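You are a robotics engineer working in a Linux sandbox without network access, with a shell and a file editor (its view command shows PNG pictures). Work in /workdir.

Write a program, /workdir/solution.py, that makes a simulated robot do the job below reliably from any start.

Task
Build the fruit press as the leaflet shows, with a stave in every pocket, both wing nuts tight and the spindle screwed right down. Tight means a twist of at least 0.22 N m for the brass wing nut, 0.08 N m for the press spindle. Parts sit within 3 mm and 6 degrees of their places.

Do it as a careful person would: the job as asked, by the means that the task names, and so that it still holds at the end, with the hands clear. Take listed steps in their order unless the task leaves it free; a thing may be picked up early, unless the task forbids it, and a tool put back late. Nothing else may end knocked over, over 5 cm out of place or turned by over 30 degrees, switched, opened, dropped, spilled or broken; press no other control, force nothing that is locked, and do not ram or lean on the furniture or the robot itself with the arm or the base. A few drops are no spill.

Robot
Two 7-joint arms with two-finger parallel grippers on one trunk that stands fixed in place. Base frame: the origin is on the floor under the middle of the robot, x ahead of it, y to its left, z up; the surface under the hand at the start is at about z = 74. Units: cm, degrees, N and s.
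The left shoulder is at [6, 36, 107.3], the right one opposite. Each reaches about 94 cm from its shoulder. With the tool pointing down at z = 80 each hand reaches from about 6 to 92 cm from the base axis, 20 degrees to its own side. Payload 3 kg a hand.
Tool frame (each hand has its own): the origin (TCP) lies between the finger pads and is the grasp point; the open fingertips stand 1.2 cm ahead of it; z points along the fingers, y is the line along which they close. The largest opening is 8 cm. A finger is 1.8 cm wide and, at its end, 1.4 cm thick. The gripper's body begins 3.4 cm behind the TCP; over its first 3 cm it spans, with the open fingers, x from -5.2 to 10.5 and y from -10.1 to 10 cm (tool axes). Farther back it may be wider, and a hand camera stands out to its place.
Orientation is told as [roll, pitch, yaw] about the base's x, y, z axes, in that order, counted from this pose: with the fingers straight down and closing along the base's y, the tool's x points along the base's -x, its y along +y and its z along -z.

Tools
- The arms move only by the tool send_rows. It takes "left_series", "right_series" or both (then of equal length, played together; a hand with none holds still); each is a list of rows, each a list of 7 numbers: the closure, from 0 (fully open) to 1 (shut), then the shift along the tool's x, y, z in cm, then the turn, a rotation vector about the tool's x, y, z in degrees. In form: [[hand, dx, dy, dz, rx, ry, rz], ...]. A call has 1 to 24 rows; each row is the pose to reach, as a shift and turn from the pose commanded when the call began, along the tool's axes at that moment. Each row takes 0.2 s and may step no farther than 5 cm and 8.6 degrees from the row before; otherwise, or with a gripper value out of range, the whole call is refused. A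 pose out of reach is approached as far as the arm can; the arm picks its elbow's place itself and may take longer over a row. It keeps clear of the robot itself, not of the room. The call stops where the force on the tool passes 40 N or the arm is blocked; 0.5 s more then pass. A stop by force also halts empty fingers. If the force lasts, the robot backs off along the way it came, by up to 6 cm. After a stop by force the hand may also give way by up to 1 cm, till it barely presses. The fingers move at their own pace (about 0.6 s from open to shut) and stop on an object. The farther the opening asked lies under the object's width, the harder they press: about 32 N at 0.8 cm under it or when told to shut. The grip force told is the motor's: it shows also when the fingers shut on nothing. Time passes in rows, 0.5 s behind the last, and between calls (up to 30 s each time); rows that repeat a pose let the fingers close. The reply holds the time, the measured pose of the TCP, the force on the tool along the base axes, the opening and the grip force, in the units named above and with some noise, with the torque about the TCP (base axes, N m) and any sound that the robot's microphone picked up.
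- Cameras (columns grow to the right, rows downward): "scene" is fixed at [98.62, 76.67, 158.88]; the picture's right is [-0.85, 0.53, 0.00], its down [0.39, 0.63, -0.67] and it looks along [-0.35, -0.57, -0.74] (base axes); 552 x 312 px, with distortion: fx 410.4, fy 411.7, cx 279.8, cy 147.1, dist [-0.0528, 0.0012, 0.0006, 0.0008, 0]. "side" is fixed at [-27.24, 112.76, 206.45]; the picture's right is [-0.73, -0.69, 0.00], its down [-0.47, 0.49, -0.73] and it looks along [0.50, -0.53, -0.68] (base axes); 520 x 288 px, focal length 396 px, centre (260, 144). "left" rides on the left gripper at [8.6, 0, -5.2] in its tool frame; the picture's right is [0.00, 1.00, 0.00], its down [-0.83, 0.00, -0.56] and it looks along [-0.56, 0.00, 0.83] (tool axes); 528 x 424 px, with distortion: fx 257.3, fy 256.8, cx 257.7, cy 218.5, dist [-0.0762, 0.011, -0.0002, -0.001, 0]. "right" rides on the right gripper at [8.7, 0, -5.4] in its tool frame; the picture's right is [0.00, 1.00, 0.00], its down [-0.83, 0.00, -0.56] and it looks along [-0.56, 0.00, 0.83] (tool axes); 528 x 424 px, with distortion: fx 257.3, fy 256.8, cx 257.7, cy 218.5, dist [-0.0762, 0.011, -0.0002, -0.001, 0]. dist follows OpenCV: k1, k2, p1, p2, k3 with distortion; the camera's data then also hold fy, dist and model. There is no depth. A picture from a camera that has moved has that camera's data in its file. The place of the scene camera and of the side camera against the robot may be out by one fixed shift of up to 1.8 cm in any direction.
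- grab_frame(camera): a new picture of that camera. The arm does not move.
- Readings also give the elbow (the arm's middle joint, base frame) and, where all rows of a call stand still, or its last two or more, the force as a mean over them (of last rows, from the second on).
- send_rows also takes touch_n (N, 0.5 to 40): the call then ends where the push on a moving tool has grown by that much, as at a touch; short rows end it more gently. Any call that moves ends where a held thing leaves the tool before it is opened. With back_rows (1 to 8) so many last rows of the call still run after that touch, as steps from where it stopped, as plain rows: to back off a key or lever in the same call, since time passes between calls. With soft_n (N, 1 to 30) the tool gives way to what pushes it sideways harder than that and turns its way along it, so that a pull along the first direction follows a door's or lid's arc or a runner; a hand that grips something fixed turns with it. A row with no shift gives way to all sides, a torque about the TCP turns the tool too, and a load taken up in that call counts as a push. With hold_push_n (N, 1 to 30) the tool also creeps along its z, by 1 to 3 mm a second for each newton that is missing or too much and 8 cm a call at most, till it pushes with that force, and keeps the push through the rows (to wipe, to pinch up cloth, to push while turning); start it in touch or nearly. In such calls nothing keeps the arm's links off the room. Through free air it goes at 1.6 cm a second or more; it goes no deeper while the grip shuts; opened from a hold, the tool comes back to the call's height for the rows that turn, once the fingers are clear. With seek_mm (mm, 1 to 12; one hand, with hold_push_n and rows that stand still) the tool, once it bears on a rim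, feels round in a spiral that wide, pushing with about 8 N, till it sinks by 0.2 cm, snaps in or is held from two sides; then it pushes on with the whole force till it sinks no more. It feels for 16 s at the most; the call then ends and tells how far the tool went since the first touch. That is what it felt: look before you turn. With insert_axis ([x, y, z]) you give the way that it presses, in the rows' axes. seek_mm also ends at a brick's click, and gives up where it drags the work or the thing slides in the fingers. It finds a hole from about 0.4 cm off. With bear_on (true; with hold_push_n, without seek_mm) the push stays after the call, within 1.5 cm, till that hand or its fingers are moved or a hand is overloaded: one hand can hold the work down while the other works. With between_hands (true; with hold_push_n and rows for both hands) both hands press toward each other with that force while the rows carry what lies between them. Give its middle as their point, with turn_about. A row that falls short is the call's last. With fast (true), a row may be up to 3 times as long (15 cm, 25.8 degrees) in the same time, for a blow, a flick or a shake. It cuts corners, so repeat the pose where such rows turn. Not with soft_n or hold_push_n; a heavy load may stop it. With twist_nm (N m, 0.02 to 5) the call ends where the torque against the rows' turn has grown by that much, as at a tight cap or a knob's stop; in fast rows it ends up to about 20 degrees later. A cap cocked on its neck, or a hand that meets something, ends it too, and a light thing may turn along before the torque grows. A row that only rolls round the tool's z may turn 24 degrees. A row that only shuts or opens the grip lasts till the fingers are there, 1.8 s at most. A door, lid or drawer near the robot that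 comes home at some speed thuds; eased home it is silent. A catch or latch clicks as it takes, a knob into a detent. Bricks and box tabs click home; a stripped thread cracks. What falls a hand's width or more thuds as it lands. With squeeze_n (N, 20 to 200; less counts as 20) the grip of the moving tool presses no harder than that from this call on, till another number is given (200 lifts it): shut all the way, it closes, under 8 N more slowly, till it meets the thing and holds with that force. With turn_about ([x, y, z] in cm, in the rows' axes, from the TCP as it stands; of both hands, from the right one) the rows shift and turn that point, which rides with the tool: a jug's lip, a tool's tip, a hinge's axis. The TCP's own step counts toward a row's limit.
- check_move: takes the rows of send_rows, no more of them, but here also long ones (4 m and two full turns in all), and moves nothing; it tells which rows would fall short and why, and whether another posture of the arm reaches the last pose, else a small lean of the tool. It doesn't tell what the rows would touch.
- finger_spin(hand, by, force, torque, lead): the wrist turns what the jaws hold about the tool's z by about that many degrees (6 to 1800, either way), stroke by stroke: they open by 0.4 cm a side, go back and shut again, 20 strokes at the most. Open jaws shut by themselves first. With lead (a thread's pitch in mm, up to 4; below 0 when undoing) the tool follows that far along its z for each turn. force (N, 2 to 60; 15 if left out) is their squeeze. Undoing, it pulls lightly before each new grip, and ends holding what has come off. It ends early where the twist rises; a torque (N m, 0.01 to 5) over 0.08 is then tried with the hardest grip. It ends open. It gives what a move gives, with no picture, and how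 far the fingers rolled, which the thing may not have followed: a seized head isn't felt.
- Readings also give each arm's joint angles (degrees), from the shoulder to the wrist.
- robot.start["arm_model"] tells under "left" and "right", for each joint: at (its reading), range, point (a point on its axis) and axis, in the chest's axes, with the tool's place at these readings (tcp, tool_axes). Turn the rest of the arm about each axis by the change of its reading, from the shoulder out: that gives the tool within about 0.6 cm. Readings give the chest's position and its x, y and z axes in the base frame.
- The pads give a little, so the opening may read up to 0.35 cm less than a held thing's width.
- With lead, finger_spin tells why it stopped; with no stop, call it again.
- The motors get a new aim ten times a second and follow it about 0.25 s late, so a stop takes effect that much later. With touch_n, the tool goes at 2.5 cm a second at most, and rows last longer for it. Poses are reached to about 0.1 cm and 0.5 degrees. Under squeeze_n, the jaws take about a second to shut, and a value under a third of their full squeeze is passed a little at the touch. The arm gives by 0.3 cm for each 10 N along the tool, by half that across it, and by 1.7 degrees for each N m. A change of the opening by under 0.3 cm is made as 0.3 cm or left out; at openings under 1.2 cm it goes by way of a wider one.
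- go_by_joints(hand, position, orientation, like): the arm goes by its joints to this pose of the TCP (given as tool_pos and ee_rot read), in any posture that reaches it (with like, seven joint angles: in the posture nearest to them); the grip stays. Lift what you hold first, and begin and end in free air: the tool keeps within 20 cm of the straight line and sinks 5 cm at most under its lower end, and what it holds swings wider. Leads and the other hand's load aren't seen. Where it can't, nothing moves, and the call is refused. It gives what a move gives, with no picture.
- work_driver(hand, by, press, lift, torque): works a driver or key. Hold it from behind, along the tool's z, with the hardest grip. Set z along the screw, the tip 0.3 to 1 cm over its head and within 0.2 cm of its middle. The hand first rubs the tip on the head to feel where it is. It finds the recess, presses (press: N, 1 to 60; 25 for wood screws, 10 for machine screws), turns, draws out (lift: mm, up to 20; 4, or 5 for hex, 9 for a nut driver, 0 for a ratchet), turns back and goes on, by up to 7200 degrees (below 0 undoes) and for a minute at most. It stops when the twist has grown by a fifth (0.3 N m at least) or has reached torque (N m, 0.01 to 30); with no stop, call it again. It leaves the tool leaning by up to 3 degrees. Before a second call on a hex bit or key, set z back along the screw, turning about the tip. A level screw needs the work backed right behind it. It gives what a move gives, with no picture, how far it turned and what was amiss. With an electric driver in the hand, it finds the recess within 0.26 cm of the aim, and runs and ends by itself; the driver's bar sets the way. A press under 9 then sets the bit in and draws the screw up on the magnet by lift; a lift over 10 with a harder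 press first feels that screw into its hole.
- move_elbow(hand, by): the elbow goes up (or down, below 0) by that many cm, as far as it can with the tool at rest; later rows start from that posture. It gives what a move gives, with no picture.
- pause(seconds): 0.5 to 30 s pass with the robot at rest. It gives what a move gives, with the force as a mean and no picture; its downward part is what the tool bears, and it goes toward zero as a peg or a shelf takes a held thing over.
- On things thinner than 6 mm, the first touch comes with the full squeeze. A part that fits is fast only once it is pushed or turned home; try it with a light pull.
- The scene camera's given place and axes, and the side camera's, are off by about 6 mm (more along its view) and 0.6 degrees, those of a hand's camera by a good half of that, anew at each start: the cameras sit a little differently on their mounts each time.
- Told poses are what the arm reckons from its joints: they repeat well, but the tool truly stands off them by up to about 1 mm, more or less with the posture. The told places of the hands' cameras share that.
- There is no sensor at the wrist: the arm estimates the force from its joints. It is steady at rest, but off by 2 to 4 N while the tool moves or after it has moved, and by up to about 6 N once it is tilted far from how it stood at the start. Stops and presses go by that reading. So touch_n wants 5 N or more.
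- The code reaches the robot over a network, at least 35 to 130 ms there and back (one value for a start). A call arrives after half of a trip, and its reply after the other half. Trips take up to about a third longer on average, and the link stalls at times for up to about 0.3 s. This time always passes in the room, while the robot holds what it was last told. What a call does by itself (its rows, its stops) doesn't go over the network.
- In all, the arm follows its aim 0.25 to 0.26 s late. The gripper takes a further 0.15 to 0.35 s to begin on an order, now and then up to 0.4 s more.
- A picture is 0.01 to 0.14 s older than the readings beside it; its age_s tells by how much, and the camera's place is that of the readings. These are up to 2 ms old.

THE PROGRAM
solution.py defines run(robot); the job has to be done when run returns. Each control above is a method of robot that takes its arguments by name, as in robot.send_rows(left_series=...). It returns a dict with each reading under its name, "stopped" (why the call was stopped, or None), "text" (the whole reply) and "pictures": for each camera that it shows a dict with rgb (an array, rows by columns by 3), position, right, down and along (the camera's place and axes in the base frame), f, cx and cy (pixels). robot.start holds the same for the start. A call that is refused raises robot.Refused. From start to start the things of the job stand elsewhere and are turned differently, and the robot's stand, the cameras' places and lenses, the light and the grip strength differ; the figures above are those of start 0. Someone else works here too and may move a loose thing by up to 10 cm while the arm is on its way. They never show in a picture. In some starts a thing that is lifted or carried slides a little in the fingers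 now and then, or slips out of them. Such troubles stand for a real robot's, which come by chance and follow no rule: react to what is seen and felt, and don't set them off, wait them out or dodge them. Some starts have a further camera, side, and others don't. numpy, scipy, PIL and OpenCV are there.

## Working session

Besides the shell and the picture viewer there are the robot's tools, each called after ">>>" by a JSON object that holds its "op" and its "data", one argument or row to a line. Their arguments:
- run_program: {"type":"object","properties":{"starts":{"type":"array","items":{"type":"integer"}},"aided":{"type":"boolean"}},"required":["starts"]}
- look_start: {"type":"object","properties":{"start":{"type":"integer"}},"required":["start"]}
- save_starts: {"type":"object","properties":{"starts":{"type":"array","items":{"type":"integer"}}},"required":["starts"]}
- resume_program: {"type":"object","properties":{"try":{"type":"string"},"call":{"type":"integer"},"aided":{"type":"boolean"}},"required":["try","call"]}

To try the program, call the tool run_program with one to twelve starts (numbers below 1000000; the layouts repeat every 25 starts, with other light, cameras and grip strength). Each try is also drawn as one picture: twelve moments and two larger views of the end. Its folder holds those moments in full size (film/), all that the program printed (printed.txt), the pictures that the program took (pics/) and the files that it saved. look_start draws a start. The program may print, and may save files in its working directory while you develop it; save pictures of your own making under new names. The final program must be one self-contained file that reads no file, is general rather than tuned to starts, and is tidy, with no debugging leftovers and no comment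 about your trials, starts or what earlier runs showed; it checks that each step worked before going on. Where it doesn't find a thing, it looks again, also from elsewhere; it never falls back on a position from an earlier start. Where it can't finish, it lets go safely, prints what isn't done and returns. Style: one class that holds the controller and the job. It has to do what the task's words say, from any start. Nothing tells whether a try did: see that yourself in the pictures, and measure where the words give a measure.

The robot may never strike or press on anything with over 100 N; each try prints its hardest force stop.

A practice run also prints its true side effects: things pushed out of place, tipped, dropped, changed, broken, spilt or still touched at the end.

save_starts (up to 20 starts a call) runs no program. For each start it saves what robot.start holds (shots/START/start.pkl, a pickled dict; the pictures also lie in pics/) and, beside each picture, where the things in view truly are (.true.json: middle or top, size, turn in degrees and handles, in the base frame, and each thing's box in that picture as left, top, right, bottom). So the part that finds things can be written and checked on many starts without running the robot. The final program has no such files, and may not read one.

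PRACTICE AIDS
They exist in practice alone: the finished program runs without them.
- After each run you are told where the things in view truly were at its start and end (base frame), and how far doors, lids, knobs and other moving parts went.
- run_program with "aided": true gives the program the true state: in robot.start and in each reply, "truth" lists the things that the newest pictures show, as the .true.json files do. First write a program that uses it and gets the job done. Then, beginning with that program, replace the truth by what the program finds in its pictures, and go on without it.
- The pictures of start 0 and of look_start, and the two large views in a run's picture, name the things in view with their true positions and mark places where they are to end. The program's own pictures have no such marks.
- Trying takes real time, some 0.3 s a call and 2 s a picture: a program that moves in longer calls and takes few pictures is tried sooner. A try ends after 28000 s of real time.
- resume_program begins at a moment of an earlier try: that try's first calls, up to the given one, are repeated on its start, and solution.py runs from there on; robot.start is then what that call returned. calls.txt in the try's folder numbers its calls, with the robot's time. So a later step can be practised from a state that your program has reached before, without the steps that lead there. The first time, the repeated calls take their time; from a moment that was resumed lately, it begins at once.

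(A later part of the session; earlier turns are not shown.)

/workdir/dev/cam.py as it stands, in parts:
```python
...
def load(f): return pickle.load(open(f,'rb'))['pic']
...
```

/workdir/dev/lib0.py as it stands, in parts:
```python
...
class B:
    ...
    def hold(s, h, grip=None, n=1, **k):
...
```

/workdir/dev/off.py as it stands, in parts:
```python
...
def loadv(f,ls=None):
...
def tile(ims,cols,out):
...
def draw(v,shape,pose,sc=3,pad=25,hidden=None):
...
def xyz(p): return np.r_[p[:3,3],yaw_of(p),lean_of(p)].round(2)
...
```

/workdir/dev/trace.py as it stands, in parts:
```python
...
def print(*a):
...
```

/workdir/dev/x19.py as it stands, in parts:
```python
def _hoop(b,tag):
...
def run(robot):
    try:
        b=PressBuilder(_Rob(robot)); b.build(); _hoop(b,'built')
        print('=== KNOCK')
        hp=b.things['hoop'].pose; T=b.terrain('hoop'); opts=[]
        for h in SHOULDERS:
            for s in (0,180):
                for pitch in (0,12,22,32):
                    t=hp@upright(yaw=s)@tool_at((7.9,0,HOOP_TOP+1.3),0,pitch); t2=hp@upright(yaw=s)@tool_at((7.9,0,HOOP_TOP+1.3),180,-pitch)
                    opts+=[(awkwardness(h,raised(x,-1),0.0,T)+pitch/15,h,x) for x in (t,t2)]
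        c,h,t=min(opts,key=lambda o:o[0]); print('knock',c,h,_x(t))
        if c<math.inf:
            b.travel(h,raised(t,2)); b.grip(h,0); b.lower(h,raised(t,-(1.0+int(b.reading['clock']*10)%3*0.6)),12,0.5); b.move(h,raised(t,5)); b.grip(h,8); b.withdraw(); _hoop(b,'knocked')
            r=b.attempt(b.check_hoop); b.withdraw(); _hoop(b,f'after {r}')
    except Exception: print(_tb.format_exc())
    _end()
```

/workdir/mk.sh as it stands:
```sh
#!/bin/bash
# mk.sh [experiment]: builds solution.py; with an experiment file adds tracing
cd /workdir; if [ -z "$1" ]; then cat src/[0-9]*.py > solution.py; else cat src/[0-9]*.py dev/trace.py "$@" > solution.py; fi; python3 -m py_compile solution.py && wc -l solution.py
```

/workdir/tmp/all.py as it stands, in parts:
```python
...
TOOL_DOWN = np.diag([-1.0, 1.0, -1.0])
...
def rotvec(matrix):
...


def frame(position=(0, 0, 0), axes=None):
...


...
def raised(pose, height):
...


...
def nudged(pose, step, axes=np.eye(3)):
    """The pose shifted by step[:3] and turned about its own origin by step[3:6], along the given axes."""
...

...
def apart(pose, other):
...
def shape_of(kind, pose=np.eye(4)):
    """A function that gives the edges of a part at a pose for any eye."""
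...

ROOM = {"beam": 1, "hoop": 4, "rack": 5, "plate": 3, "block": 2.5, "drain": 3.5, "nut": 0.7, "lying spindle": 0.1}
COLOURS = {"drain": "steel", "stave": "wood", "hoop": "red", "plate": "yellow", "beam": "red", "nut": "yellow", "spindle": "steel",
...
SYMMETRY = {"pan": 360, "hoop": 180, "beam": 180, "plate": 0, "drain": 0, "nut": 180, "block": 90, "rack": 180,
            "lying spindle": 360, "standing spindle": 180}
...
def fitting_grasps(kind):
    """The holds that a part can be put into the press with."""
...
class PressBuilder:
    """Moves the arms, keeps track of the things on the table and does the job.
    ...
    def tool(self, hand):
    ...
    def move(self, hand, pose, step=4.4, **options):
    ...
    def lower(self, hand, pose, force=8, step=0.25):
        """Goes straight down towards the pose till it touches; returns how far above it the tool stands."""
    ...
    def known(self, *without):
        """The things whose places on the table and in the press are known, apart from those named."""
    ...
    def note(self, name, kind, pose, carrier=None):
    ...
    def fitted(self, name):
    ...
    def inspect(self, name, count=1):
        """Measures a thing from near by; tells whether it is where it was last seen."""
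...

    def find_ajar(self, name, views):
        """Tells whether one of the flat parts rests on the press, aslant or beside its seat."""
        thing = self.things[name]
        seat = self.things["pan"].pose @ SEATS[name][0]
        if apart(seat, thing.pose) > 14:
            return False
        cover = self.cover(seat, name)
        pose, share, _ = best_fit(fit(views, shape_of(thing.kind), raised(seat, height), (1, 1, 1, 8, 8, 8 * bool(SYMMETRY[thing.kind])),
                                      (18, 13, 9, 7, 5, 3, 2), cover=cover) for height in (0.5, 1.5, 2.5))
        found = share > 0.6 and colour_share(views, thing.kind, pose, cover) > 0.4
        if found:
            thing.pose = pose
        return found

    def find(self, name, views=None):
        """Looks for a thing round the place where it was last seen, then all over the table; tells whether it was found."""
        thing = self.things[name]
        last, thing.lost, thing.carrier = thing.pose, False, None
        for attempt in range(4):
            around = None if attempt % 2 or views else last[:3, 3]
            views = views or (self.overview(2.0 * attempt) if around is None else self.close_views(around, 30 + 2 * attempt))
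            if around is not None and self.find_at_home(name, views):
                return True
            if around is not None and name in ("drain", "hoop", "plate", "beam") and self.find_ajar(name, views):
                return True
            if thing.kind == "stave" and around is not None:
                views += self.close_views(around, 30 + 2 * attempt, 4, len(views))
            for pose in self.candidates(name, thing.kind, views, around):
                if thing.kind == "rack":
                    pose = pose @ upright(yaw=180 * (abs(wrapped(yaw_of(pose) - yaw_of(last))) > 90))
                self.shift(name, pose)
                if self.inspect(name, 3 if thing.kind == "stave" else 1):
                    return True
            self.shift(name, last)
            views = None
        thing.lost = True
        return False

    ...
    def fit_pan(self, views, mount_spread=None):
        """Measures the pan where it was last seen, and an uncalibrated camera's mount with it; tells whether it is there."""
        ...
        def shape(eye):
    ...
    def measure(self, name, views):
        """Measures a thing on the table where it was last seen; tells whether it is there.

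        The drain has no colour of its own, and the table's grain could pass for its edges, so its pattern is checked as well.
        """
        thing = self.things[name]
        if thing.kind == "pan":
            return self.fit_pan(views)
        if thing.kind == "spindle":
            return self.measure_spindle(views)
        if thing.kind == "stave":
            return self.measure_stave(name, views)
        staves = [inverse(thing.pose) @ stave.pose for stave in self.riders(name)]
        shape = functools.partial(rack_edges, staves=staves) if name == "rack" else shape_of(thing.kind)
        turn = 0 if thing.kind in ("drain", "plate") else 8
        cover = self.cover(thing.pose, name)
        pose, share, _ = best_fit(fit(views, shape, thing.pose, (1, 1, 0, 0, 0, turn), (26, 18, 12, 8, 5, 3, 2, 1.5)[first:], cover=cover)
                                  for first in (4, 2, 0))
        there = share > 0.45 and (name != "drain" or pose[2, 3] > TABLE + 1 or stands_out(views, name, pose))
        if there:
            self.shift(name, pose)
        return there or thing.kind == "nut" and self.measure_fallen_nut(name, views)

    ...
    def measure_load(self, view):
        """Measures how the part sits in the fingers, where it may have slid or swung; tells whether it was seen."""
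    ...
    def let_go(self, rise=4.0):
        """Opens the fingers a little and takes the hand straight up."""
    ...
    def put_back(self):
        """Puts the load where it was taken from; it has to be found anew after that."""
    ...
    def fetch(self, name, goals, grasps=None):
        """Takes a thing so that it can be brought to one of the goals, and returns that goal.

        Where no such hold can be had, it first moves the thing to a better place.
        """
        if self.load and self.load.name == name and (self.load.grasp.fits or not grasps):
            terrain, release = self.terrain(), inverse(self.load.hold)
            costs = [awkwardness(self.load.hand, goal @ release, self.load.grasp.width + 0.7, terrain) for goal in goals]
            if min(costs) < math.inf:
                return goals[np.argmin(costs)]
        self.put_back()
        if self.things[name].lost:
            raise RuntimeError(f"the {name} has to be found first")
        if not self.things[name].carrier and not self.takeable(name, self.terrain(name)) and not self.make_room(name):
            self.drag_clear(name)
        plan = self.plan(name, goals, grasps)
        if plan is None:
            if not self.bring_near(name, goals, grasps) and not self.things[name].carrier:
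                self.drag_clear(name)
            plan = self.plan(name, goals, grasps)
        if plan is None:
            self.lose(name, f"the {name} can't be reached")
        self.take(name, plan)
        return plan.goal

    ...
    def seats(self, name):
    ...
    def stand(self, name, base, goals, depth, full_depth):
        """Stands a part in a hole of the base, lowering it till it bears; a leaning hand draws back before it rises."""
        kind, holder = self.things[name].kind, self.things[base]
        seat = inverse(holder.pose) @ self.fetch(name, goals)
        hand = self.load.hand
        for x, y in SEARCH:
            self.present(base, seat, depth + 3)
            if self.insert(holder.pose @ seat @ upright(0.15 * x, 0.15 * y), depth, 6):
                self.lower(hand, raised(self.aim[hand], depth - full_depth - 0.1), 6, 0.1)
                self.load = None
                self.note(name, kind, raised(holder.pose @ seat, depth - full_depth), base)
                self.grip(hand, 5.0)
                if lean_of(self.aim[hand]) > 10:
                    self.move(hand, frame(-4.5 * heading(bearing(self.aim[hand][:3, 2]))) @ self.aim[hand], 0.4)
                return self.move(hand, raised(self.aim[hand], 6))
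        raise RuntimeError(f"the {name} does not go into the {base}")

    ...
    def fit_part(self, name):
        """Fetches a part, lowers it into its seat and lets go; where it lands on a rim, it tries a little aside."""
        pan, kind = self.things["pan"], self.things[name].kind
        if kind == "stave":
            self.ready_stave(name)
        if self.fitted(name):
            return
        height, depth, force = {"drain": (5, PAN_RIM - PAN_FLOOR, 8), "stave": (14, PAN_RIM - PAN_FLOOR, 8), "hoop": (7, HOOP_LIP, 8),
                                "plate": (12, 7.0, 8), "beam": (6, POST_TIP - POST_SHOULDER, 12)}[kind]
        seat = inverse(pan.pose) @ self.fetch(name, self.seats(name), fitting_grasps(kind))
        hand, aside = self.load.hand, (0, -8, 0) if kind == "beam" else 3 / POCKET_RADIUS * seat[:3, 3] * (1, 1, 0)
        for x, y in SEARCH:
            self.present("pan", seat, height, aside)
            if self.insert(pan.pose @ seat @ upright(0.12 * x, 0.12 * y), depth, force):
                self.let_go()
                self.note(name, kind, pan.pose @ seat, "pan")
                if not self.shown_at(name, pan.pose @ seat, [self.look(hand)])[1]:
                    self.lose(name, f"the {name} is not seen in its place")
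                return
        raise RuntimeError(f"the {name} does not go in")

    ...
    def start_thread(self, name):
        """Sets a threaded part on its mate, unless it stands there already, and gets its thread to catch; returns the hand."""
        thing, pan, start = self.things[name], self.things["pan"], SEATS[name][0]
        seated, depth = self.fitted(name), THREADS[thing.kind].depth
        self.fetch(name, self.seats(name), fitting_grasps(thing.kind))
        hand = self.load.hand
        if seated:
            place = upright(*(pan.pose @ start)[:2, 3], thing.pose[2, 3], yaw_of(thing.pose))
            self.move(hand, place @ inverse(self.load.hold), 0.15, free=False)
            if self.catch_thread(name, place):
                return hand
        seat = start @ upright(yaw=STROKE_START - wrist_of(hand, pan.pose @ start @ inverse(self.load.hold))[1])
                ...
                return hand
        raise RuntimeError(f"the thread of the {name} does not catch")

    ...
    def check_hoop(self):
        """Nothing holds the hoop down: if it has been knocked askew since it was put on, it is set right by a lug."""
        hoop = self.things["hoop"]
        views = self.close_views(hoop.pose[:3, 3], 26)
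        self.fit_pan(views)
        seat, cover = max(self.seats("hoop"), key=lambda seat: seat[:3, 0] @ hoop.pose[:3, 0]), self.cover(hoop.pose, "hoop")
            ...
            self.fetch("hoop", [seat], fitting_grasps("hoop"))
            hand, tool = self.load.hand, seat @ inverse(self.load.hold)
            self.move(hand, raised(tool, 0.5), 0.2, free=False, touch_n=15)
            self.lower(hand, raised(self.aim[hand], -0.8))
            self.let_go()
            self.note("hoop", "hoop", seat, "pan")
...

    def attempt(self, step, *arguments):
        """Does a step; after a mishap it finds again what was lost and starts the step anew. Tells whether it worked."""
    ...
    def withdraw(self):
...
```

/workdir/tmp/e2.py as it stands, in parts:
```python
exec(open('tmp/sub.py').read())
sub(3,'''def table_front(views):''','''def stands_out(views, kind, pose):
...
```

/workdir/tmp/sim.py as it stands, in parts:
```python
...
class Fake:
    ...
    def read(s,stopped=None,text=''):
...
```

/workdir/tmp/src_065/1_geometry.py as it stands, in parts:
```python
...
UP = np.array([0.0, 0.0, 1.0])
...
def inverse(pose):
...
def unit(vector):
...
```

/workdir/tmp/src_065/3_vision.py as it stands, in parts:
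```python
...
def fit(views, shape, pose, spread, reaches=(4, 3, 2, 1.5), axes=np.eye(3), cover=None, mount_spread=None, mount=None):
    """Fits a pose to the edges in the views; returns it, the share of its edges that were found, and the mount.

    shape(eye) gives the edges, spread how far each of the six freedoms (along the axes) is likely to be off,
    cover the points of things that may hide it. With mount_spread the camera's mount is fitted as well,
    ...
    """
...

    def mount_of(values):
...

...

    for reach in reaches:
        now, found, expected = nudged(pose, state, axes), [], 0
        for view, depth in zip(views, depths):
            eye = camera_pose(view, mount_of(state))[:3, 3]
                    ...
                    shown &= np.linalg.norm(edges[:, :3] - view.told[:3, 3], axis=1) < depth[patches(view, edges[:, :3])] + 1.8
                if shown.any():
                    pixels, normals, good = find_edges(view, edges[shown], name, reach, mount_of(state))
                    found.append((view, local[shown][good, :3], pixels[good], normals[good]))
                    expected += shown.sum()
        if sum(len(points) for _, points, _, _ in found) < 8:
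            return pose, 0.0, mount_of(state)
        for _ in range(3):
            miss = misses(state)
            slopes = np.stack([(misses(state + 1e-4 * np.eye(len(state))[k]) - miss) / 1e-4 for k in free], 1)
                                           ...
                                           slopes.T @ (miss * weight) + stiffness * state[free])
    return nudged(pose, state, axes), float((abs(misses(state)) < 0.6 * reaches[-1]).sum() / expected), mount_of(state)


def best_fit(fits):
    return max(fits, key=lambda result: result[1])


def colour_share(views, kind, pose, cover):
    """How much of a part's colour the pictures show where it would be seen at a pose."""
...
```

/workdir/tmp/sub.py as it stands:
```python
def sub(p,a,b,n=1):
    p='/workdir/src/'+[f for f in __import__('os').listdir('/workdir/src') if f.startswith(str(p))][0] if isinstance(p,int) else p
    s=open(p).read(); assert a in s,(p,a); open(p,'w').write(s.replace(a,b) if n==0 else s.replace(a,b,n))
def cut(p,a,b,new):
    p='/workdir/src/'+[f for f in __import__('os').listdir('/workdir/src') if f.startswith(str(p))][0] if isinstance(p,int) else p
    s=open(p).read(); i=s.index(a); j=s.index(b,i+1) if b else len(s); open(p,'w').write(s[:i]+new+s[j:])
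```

View /workdir/tmp/a.png

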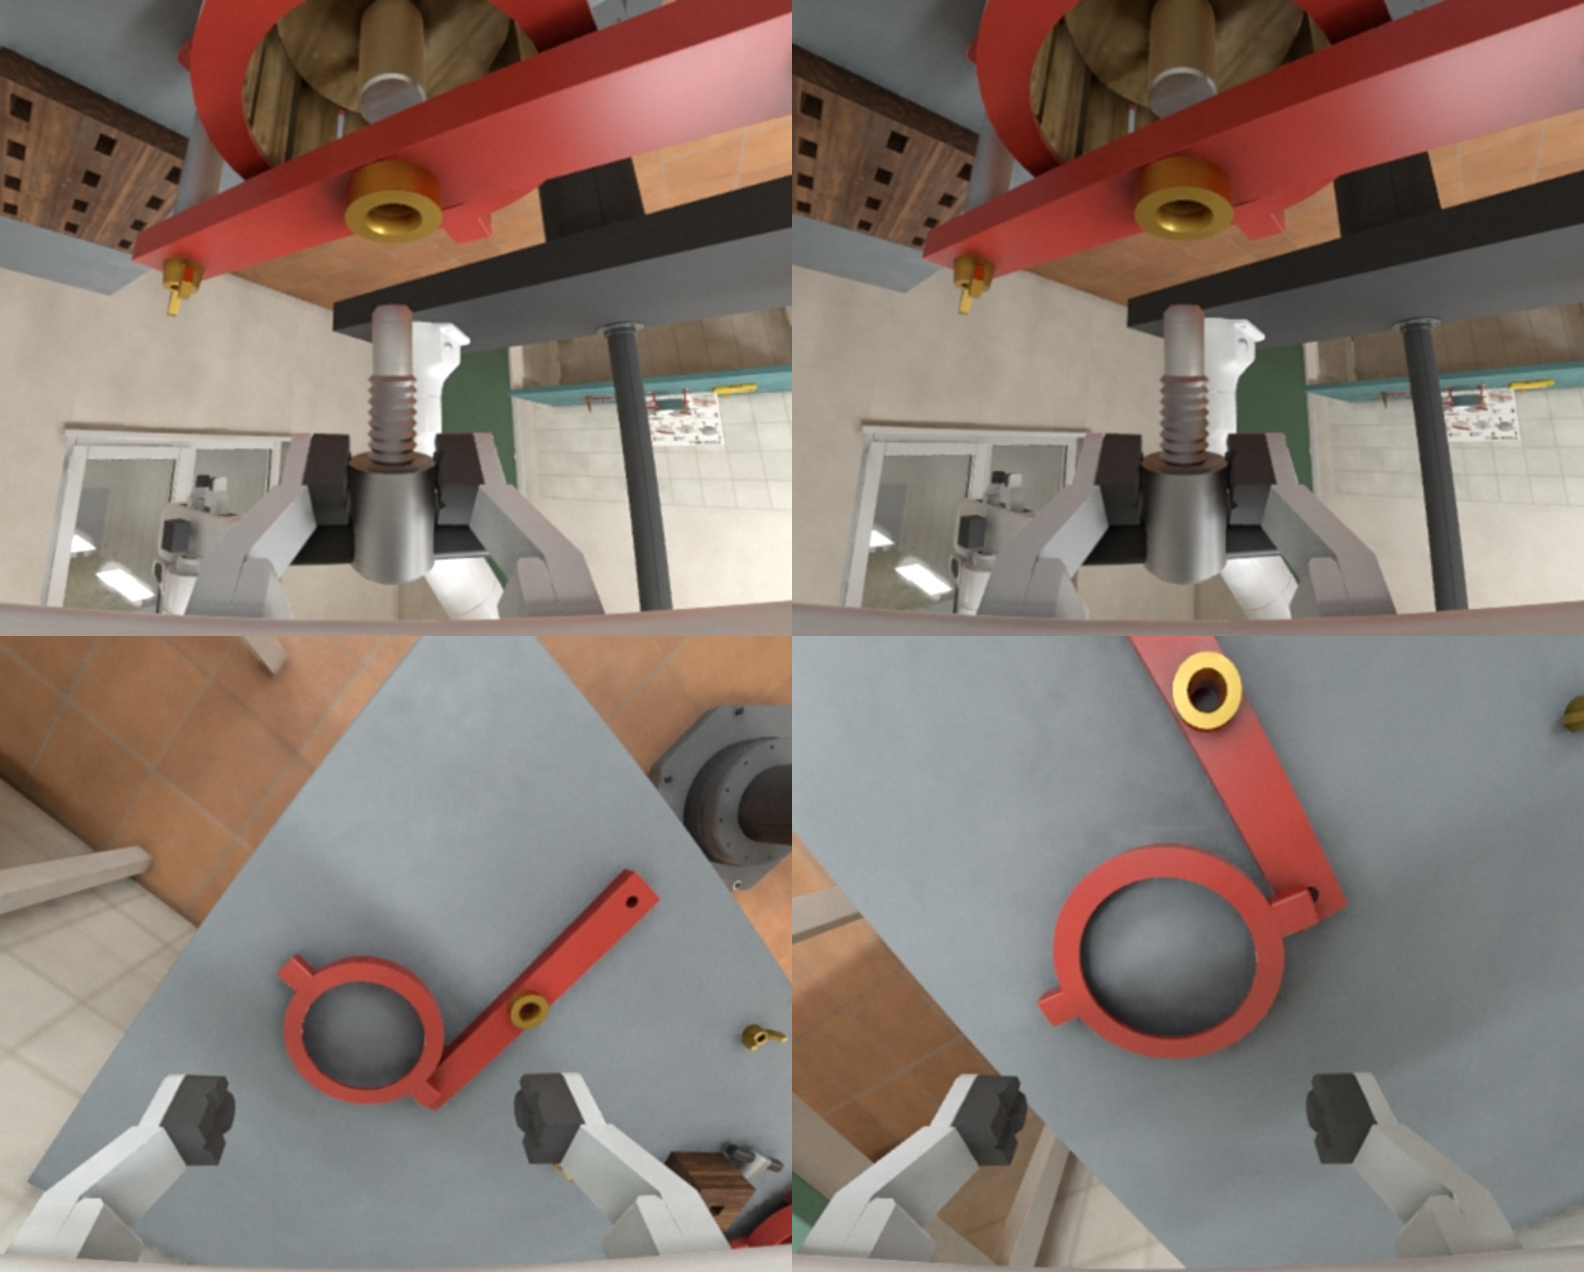

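```bash
cd /workdir && L=runs/065_start168/log.txt; grep -n "v90 fit\|v91 fit\|v89 fit" $L | cut -c1-150; python3 - <<'EOF'
exec(open('/workdir/dev/off.py').read())
v=loadv('runs/065_start168/v090_*'); d=v.d; load=d['load']; print(load.hold[:3,3], rotvec(load.hold@frame(axes=TOOL_DOWN)))
b=PressBuilder.__new__(PressBuilder); b.things=d['things']; b.load=load; h0=load.hold.copy()
a=draw(v,shape_of('spindle'),v.tool@h0,sc=5,pad=60); b.measure_load(v); c=draw(v,shape_of('spindle'),v.tool@load.hold,sc=5,pad=60)
tile([a,c],2,'tmp/a.png')
EOF
```

```text
601:     v89 fit share 0.77 moved [-0.07  0.18 -0.02] [3.94 5.22 2.11] 
602:     v89 fit share 0.76 moved [-0.08  0.18 -0.03] [4.   5.27 2.14] 
603:     v89 fit share 0.76 moved [-0.09  0.18 -0.02] [3.81 4.9  2.03] 
604:     v89 fit share 0.78 moved [-0.07  0.18 -0.02] [-0.63 -2.02  2.12] 
605:     v89 fit share 0.73 moved [-0.08  0.18 -0.02] [-0.56 -1.92  2.18] 
606:     v89 fit share 0.77 moved [-0.08  0.18 -0.03] [-0.54 -1.94  2.17] 
607:     v89 fit share 0.76 moved [-0.08  0.18 -0.02] [-5.14 -9.2   2.2 ] 
608:     v89 fit share 0.76 moved [-0.08  0.18 -0.02] [-5.15 -9.21  2.2 ] 
609:     v89 fit share 0.76 moved [-0.08  0.18 -0.02] [-5.15 -9.22  2.2 ] 
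610:     v89 fit share 0.30 moved [-0.06  0.13 -0.01] [-2.02 -3.53 -3.26] 
611:     v89 fit share 0.37 moved [ 0.01  0.43 -0.02] [-2.89 -5.13  2.53] 
612:     v89 fit share 0.34 moved [ 0.02  0.42 -0.01] [-1.73 -3.11  3.22] 
613:     v89 fit share 0.30 moved [-0.09  0.15 -0.  ] [-0.89 -1.66 -3.34] 
614:     v89 fit share 0.36 moved [-0.01  0.44 -0.01] [-1.4  -2.65  1.13] 
615:     v89 fit share 0.37 moved [-0.    0.44 -0.02] [-1.31 -2.52  1.15] 
616:     v89 fit share 0.34 moved [-0.11  0.21 -0.01] [-2.22 -3.67  2.77] 
617:     v89 fit share 0.36 moved [-0.02  0.44 -0.01] [1.74 2.46 0.41] 
618:     v89 fit share 0.38 moved [-0.02  0.44 -0.01] [1.82 2.65 0.46] 
622:     v90 fit share 0.78 moved [ 0.03 -0.04 -0.01] [-0.16  0.84 -0.47] 
623:     v90 fit share 0.81 moved [ 0.03 -0.04 -0.01] [ 0.16  0.64 -0.2 ] 
624:     v90 fit share 0.78 moved [ 0.01 -0.04 -0.01] [-0.43  0.93 -0.65] 
625:     v90 fit share 0.92 moved [ 0.65 -0.52 -0.18] [ 5.7   8.47 -0.19] 
626:     v90 fit share 0.88 moved [ 0.06 -0.06 -0.03] [ 0.3   1.52 -0.21] 
627:     v90 fit share 0.78 moved [ 0.13 -0.12  0.31] [ 3.96  6.22 -0.19] 
628:     v90 fit share 0.56 moved [ 0.18 -0.19 -0.04] [ 1.55  2.51 -0.07] 
629:     v90 fit share 0.44 moved [ 0.94 -0.88  0.24] [-0.94 -1.56  0.25] 
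630:     v90 fit share 0.33 moved [ 0.18 -0.08 -0.13] [-1.51  2.03 -1.11] 
633:     v91 fit share 0.96 moved [ 0.04 -0.06  0.04] [-0.18 -0.6   0.22] 
634:     v91 fit share 0.96 moved [ 0.05 -0.05  0.04] [-0.01 -0.73  0.43] 
635:     v91 fit share 0.96 moved [ 0.03 -0.07  0.04] [-0.34 -0.46  0.01] 
636:     v91 fit share 0.75 moved [-0.59  0.45 -0.09] [-6.86 -8.65 -0.17] 
637:     v91 fit share 0.75 moved [-0.48  0.32 -0.06] [-4.99 -7.11  0.08] 
638:     v91 fit share 0.53 moved [0.02 0.09 0.25] [-10.88 -11.82  -0.83] 
639:     v91 fit share 0.55 moved [ 0.04 -0.04  0.08] [-1.9  -2.47 -0.03] 
640:     v91 fit share 0.42 moved [-0.01  0.29  0.36] [-3.18  2.1  -1.48] 
641:     v91 fit share 0.36 moved [-0.04  0.12  0.05] [ 0.69  2.79 -0.6 ] 
[2.98  0.    3.753] [-38.991  39.078 -83.663]
```

View /workdir/tmp/a.png

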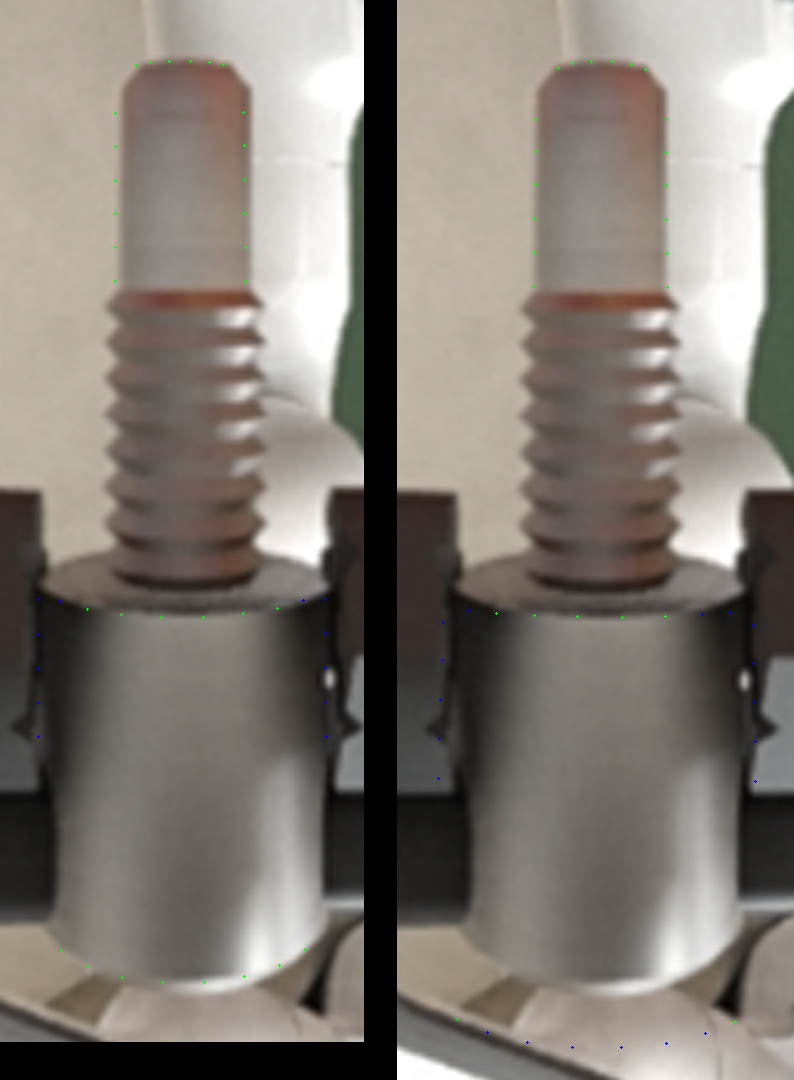

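```bash
cd /workdir && python3 - <<'EOF'
exec(open('tmp/sub.py').read())
sub(3,'''    for reach in reaches:
        now, found, expected = nudged(pose, state, axes), [], 0
''','''    expected = []
    for reach in reaches:
        now, found = nudged(pose, state, axes), []
        expected.append(0)
''')
sub(3,'expected += shown.sum()','expected[-1] += shown.sum()')
sub(3,'.sum() / expected), mount_of(state)','.sum() / max(expected)), mount_of(state)')
sub(3,'''returns it, the share of its edges that were found, and the mount.
''','''returns it, the share of its edges that were found, and the mount.

    Edges that pass out of sight on the way count as not found.''')
cut(6,'    def find_ajar(self','    def find(self','''    def shown_aslant(self, name, level, views):
        """The pose of a flat part that rests on something, somewhat above a level pose, and how well the pictures show it; 0 if they don't."""
        kind, cover = self.things[name].kind, self.cover(level, name)
        pose, share, _ = best_fit(fit(views, shape_of(kind), raised(level, height), (1, 1, 1, 8, 8, 8 * bool(SYMMETRY[kind])),
                                      (18, 13, 9, 7, 5, 3, 2), cover=cover) for height in (0.5, 1.5, 2.5))
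        return pose, share * (share > 0.6 and colour_share(views, kind, pose, cover) > 0.3)

    def find_ajar(self, name, views):
        """Tells whether a flat part rests on the press, aslant or beside its seat."""
        thing, seat = self.things[name], self.seats(name)[0]
        pose, share = self.shown_aslant(name, seat, views) if apart(seat, thing.pose) < 14 else (None, 0)
        if share:
            thing.pose = pose
        return share > 0

''')
sub(6,'name in ("drain", "hoop", "plate", "beam") and self.find_ajar','name in FLAT and self.find_ajar')
sub(6,'if self.inspect(name, 3 if thing.kind == "stave" else 1):','if self.inspect(name, 3 if thing.kind == "stave" else 2 if name in FLAT else 1):')
sub(6,'''        there = share > 0.45 and (name != "drain"''','''        if name in FLAT and len(views) > 1 and share < 0.7:
            aslant = self.shown_aslant(name, pose, views)
            pose, share = aslant if aslant[1] > share + 0.15 else (pose, share)
        there = share > 0.45 and (name != "drain"''')
sub(2,'ROOM = {','FLAT = ("drain", "hoop", "plate", "beam")\nROOM = {')
sub(8,'''        raise RuntimeError(f"the {name} does not go into the {base}")''','''        self.put_back()
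        raise RuntimeError(f"the {name} does not go into the {base}")''')
sub(8,'''        raise RuntimeError(f"the {name} does not go in")''','''        self.put_back()
        raise RuntimeError(f"the {name} does not go in")''')
sub(8,'''        raise RuntimeError(f"the thread of the {name} does not catch")''','''        self.put_back()
        raise RuntimeError(f"the thread of the {name} does not catch")''')
EOF
grep -n "def fit" -A10 src/3_vision.py; python3 - <<'EOF'
exec(open('/workdir/dev/off.py').read())
v=loadv('runs/065_start168/v090_*'); d=v.d; load=d['load']
b=PressBuilder.__new__(PressBuilder); b.things=d['things']; b.load=load; b.measure_load(v); print(load.hold[:3,3], rotvec(load.hold@frame(axes=TOOL_DOWN)))
for ns in ((80,81),(79,81),(81,82),(81,85),(85,86)):
    V=[loadv(f'runs/065_start169/v{n:03d}_*') for n in ns]; d=loadv('runs/065_start169/v081_*').d
    b.things=d['things']; b.load=None; p0=b.things['hoop'].pose; t=time.time(); r=b.measure('hoop',V); p=b.things['hoop'].pose
    print(ns,r,xyz(p0),xyz(p),b.shown_aslant('hoop',p0,V)[1],time.time()-t,[b.measure('hoop',[loadv(f'runs/065_start169/v{n:03d}_*')]) for n in (82,)],xyz(b.things['hoop'].pose))
print([t for t in d['truth'] if 'hoop' in t['name']])
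EOF
```

```text
212:def fit(views, shape, pose, spread, reaches=(4, 3, 2, 1.5), axes=np.eye(3), cover=None, mount_spread=None, mount=None):
213-    """Fits a pose to the edges in the views; returns it, the share of its edges that were found, and the mount.
214-
215-    Edges that pass out of sight on the way count as not found.
216-    shape(eye) gives the edges, spread how far each of the six freedoms (along the axes) is likely to be off,
217-    cover the points of things that may hide it. With mount_spread the camera's mount is fitted as well,
218-    beginning from the one given or from the one known.
219-    """
220-    sigma = np.r_[spread, [] if mount_spread is None else mount_spread]
221-    free = np.flatnonzero(sigma)
222-    state = np.r_[np.zeros(6), [] if mount_spread is None else views[0].lens.mount if mount is None else mount]
[2.983 0.065 3.753] [-38.809  38.156 -82.879]
(80, 81) True [ 76.44 -54.58  74.    82.5    0.  ] [ 76.09 -54.68  74.62  85.82   4.6 ] 0.9702380952380952 1.0456829071044922 [True] [ 76.05 -54.78  74.62  85.57   4.6 ]
(79, 81) True [ 76.44 -54.58  74.    82.5    0.  ] [ 76.07 -54.65  74.66  85.71   4.36] 0.9761904761904762 0.9378464221954346 [True] [ 76.03 -54.82  74.66  85.55   4.36]
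(81, 82) True [ 76.44 -54.58  74.    82.5    0.  ] [ 76.08 -54.72  74.56  85.52   4.77] 0.8670694864048338 1.1895554065704346 [True] [ 76.07 -54.73  74.56  85.54   4.77]
(81, 85) True [ 76.44 -54.58  74.    82.5    0.  ] [ 76.07 -54.64  74.68  85.76   4.48] 0.9583333333333334 1.2451584339141846 [True] [ 76.02 -54.84  74.68  85.62   4.48]
(85, 86) True [ 76.44 -54.58  74.    82.5    0.  ] [ 76.08 -54.63  74.63  85.55   4.31] 0.9720496894409938 1.1831071376800537 [True] [ 76.05 -54.8   74.63  85.52   4.31]
[{'name': 'red hoop', 'centre': [76.1, -54.7, 75.4], 'size': [12.8, 16.8, 1.7], 'yaw': -4.0, 'tilt': 5, 'foot_top_z': [73.8, 77.0]}]
```

```bash
cd /workdir && python3 - <<'EOF'
exec(open('tmp/sub.py').read())
sub(3,'''    expected = []
    for reach in reaches:
        now, found = nudged(pose, state, axes), []
        expected.append(0)
''','''    visible = 0.0
    for reach in reaches:
        now, found, expected = nudged(pose, state, axes), [], []
''')
sub(3,'''                if shown.any():
''','''                expected.extend(shown)
                if shown.any():
''')
sub(3,'''                    expected[-1] += shown.sum()
''','')
sub(3,'''            return pose, 0.0, mount_of(state)
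''','''            return pose, 0.0, mount_of(state)
        visible = max(visible, np.mean(expected))
''')
sub(3,'.sum() / max(expected)), mount_of(state)','.sum() / visible / len(expected)), mount_of(state)')
sub(3,'''
    Edges that pass out of sight on the way count as not found.
    shape(eye)''','''
    shape(eye)''')
sub(3,'''    beginning from the one given or from the one known.''','''    beginning from the one given or from the one known. Edges that pass out of sight on the way count as not found.''')
EOF
sed -n 212,256p src/3_vision.py
cat > tmp/r7.py <<'EOF'
# share regression old vs new fit on recorded views
exec(open('/workdir/dev/off.py').read())
new_fit=fit; _s=open('tmp/src_065/3_vision.py').read(); exec(_s[_s.index('def fit('):_s.index('def best_fit')]); old_fit=fit
import copy
rows=[]
for run in sorted(glob.glob('runs/065_*'))[int(sys.argv[1])::4]:
    for f in sorted(glob.glob(run+'/v*.pkl'))[20:110]:
        v=loadv(f); d=v.d
        if not d['load']: continue
        R=[]
        for fit in (old_fit,new_fit):
            b=PressBuilder.__new__(PressBuilder); b.things=copy.deepcopy(d['things']); b.load=copy.deepcopy(d['load']); v.lens.calibrated=True
            ok=b.measure_load(v); ok2=b.fit_pan([v]); R.append((ok,b.load.hold,ok2,b.things['pan'].pose))
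        dh=np.abs(R[0][1]-R[1][1])[:3,3].max(); dp=apart(R[0][3],R[1][3])
        if R[0][0]!=R[1][0] or R[0][2]!=R[1][2] or dh>0.03 or dp>0.03: print(f,d['load'].name,R[0][0],R[1][0],R[0][2],R[1][2],round(dh,2),round(dp,2))
        rows.append(1)
print(len(rows))
EOF
time (python3 tmp/r7.py 0 & sleep 2; python3 tmp/r7.py 1; wait)
```

```text
def fit(views, shape, pose, spread, reaches=(4, 3, 2, 1.5), axes=np.eye(3), cover=None, mount_spread=None, mount=None):
    """Fits a pose to the edges in the views; returns it, the share of its edges that were found, and the mount.

    shape(eye) gives the edges, spread how far each of the six freedoms (along the axes) is likely to be off,
    cover the points of things that may hide it. With mount_spread the camera's mount is fitted as well,
    beginning from the one given or from the one known. Edges that pass out of sight on the way count as not found.
    """
    sigma = np.r_[spread, [] if mount_spread is None else mount_spread]
    free = np.flatnonzero(sigma)
    state = np.r_[np.zeros(6), [] if mount_spread is None else views[0].lens.mount if mount is None else mount]
    depths = [None if cover is None else depth_map(view, cover) for view in views]

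    def mount_of(values):
        return None if mount_spread is None else values[6:]

    def misses(values):
        moved = nudged(pose, values, axes)
        return np.concatenate([((project(view, transform(moved, points), mount_of(values)) - pixels) * normals).sum(1)
                               for view, points, pixels, normals in found])

    visible = 0.0
    for reach in reaches:
        now, found, expected = nudged(pose, state, axes), [], []
        for view, depth in zip(views, depths):
            eye = camera_pose(view, mount_of(state))[:3, 3]
            for local, name in shape(transform(inverse(now), eye)):
                edges = placed(now, local)
                shown = in_sight(view, project(view, edges[:, :3], mount_of(state)))
                if depth is not None:
                    shown &= np.linalg.norm(edges[:, :3] - view.told[:3, 3], axis=1) < depth[patches(view, edges[:, :3])] + 1.8
                expected.extend(shown)
                if shown.any():
                    pixels, normals, good = find_edges(view, edges[shown], name, reach, mount_of(state))
                    found.append((view, local[shown][good, :3], pixels[good], normals[good]))
        if sum(len(points) for _, points, _, _ in found) < 8:
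            return pose, 0.0, mount_of(state)
        visible = max(visible, np.mean(expected))
        for _ in range(3):
            miss = misses(state)
            slopes = np.stack([(misses(state + 1e-4 * np.eye(len(state))[k]) - miss) / 1e-4 for k in free], 1)
            weight, stiffness = 1 / (1 + (4 * miss / reach) ** 2), (0.35 / sigma[free]) ** 2
            state[free] -= np.linalg.solve(slopes.T @ (slopes * weight[:, None]) + np.diag(stiffness),
                                           slopes.T @ (miss * weight) + stiffness * state[free])
    return nudged(pose, state, axes), float((abs(misses(state)) < 0.6 * reaches[-1]).sum() / visible / len(expected)), mount_of(state)
Traceback (most recent call last):
  File "/workdir/tmp/r7.py", line 13, in <module>
    ok=b.measure_load(v); ok2=b.fit_pan([v]); R.append((ok,b.load.hold,ok2,b.things['pan'].pose))
                              ~~~~~~~~~^^^^^
  File "/workdir/tmp/all.py", line 1190, in fit_pan
    cover = self.cover(pan, "pan")
  File "/workdir/tmp/all.py", line 1001, in cover
    points.append(transform(self.tool(self.load.hand) @ self.load.hold, SOLIDS[self.things[self.load.name].kind]))
                            ~~~~~~~~~^^^^^^^^^^^^^^^^
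  File "/workdir/tmp/all.py", line 852, in tool
    axes = Rotation.from_euler("xyz", self.reading[hand + "_ee_rot"], degrees=True).as_matrix()
                                      ^^^^^^^^^^^^
AttributeError: 'PressBuilder' object has no attribute 'reading'
Traceback (most recent call last):
  File "/workdir/tmp/r7.py", line 13, in <module>
    ok=b.measure_load(v); ok2=b.fit_pan([v]); R.append((ok,b.load.hold,ok2,b.things['pan'].pose))
                              ~~~~~~~~~^^^^^
  File "/workdir/tmp/all.py", line 1190, in fit_pan
    cover = self.cover(pan, "pan")
  File "/workdir/tmp/all.py", line 1001, in cover
    points.append(transform(self.tool(self.load.hand) @ self.load.hold, SOLIDS[self.things[self.load.name].kind]))
                            ~~~~~~~~~^^^^^^^^^^^^^^^^
  File "/workdir/tmp/all.py", line 852, in tool
    axes = Rotation.from_euler("xyz", self.reading[hand + "_ee_rot"], degrees=True).as_matrix()
                                      ^^^^^^^^^^^^
AttributeError: 'PressBuilder' object has no attribute 'reading'

real	0m3.472s
user	0m2.338s
sys	0m0.185s
```

```bash
cd /workdir && sed -i "s/v.lens.calibrated=True/v.lens.calibrated=True; b.reading=d['read']/" tmp/r7.py; time (python3 tmp/r7.py 0 & sleep 2; python3 tmp/r7.py 1; wait)
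```

```text
runs/065_start163/v090_right.pkl beam True True True True 0.04 0.0
59
58
real	0m48.578s
user	1m0.343s
sys	0m1.755s
```

```bash
cd /workdir && python3 - <<'EOF'
exec(open('tmp/sub.py').read())
sub(8,'''            hand, tool = self.load.hand, seat @ inverse(self.load.hold)
            self.move(hand, raised(tool, 0.5), 0.2, free=False, touch_n=15)
            self.lower(hand, raised(self.aim[hand], -0.8))
''','''            tipped = nudged(seat, np.r_[0, 0, 0.8, 7 * unit(np.cross(UP, pose[:3, 2]))])
            for goal in (frame((pose - seat)[:3, 3] * (1, 1, 0)) @ tipped, tipped, seat):
                self.move(self.load.hand, goal @ inverse(self.load.hold), 0.15, free=False, touch_n=15)
''')
sub(8,'''if it has been knocked askew since it was put on, it is set right by a lug."""''','''if it has been knocked askew since it was put on, it is set right by a lug.

        Under the beam it can only be tipped, so far that its high side clears the staves.
        """''')
s=open('dev/x19.py').read(); i=s.index("        hp=b.things"); j=s.index("    except Exception")
s=s[:i]+'''        if b.fitted('spindle'):
            seat=b.things['hoop'].pose; b.fetch('hoop',[seat],fitting_grasps('hoop')); h=b.load.hand; out=unit((b.tool(h)-seat)[:3,3]*(1,1,0))*(1 if int(b.reading['clock']*10)%3 else -1)
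            tipped=nudged(seat,np.r_[0,0,0.8,7.5*np.cross(UP,out)])
            for g in (tipped,frame(1.3*out)@tipped): print('knock',b.move(h,g@inverse(b.load.hold),0.15,free=False,touch_n=15))
            b.let_go(); b.note('hoop','hoop',seat,'pan'); b.withdraw(); _hoop(b,'knocked')
            r=b.attempt(b.check_hoop); b.withdraw(); _hoop(b,f'after {r}')
'''+s[j:]
open('dev/x19.py','w').write(s)
EOF
grep -n "def nudged" -A4 src/1_geometry.py;  grep -n "def unit" -A2 src/1_geometry.py; ./mk.sh dev/x19.py; cp -r src tmp/src_066
```

```text
61:def nudged(pose, step, axes=np.eye(3)):
62-    """The pose shifted by step[:3] and turned about its own origin by step[3:6], along the given axes."""
63-    return frame(pose[:3, 3] + axes @ step[:3], rotation(axes @ step[3:6]) @ pose[:3, :3])
64-
65-
70:def unit(vector):
71-    return vector / np.linalg.norm(vector)
72-
2068 solution.py
```

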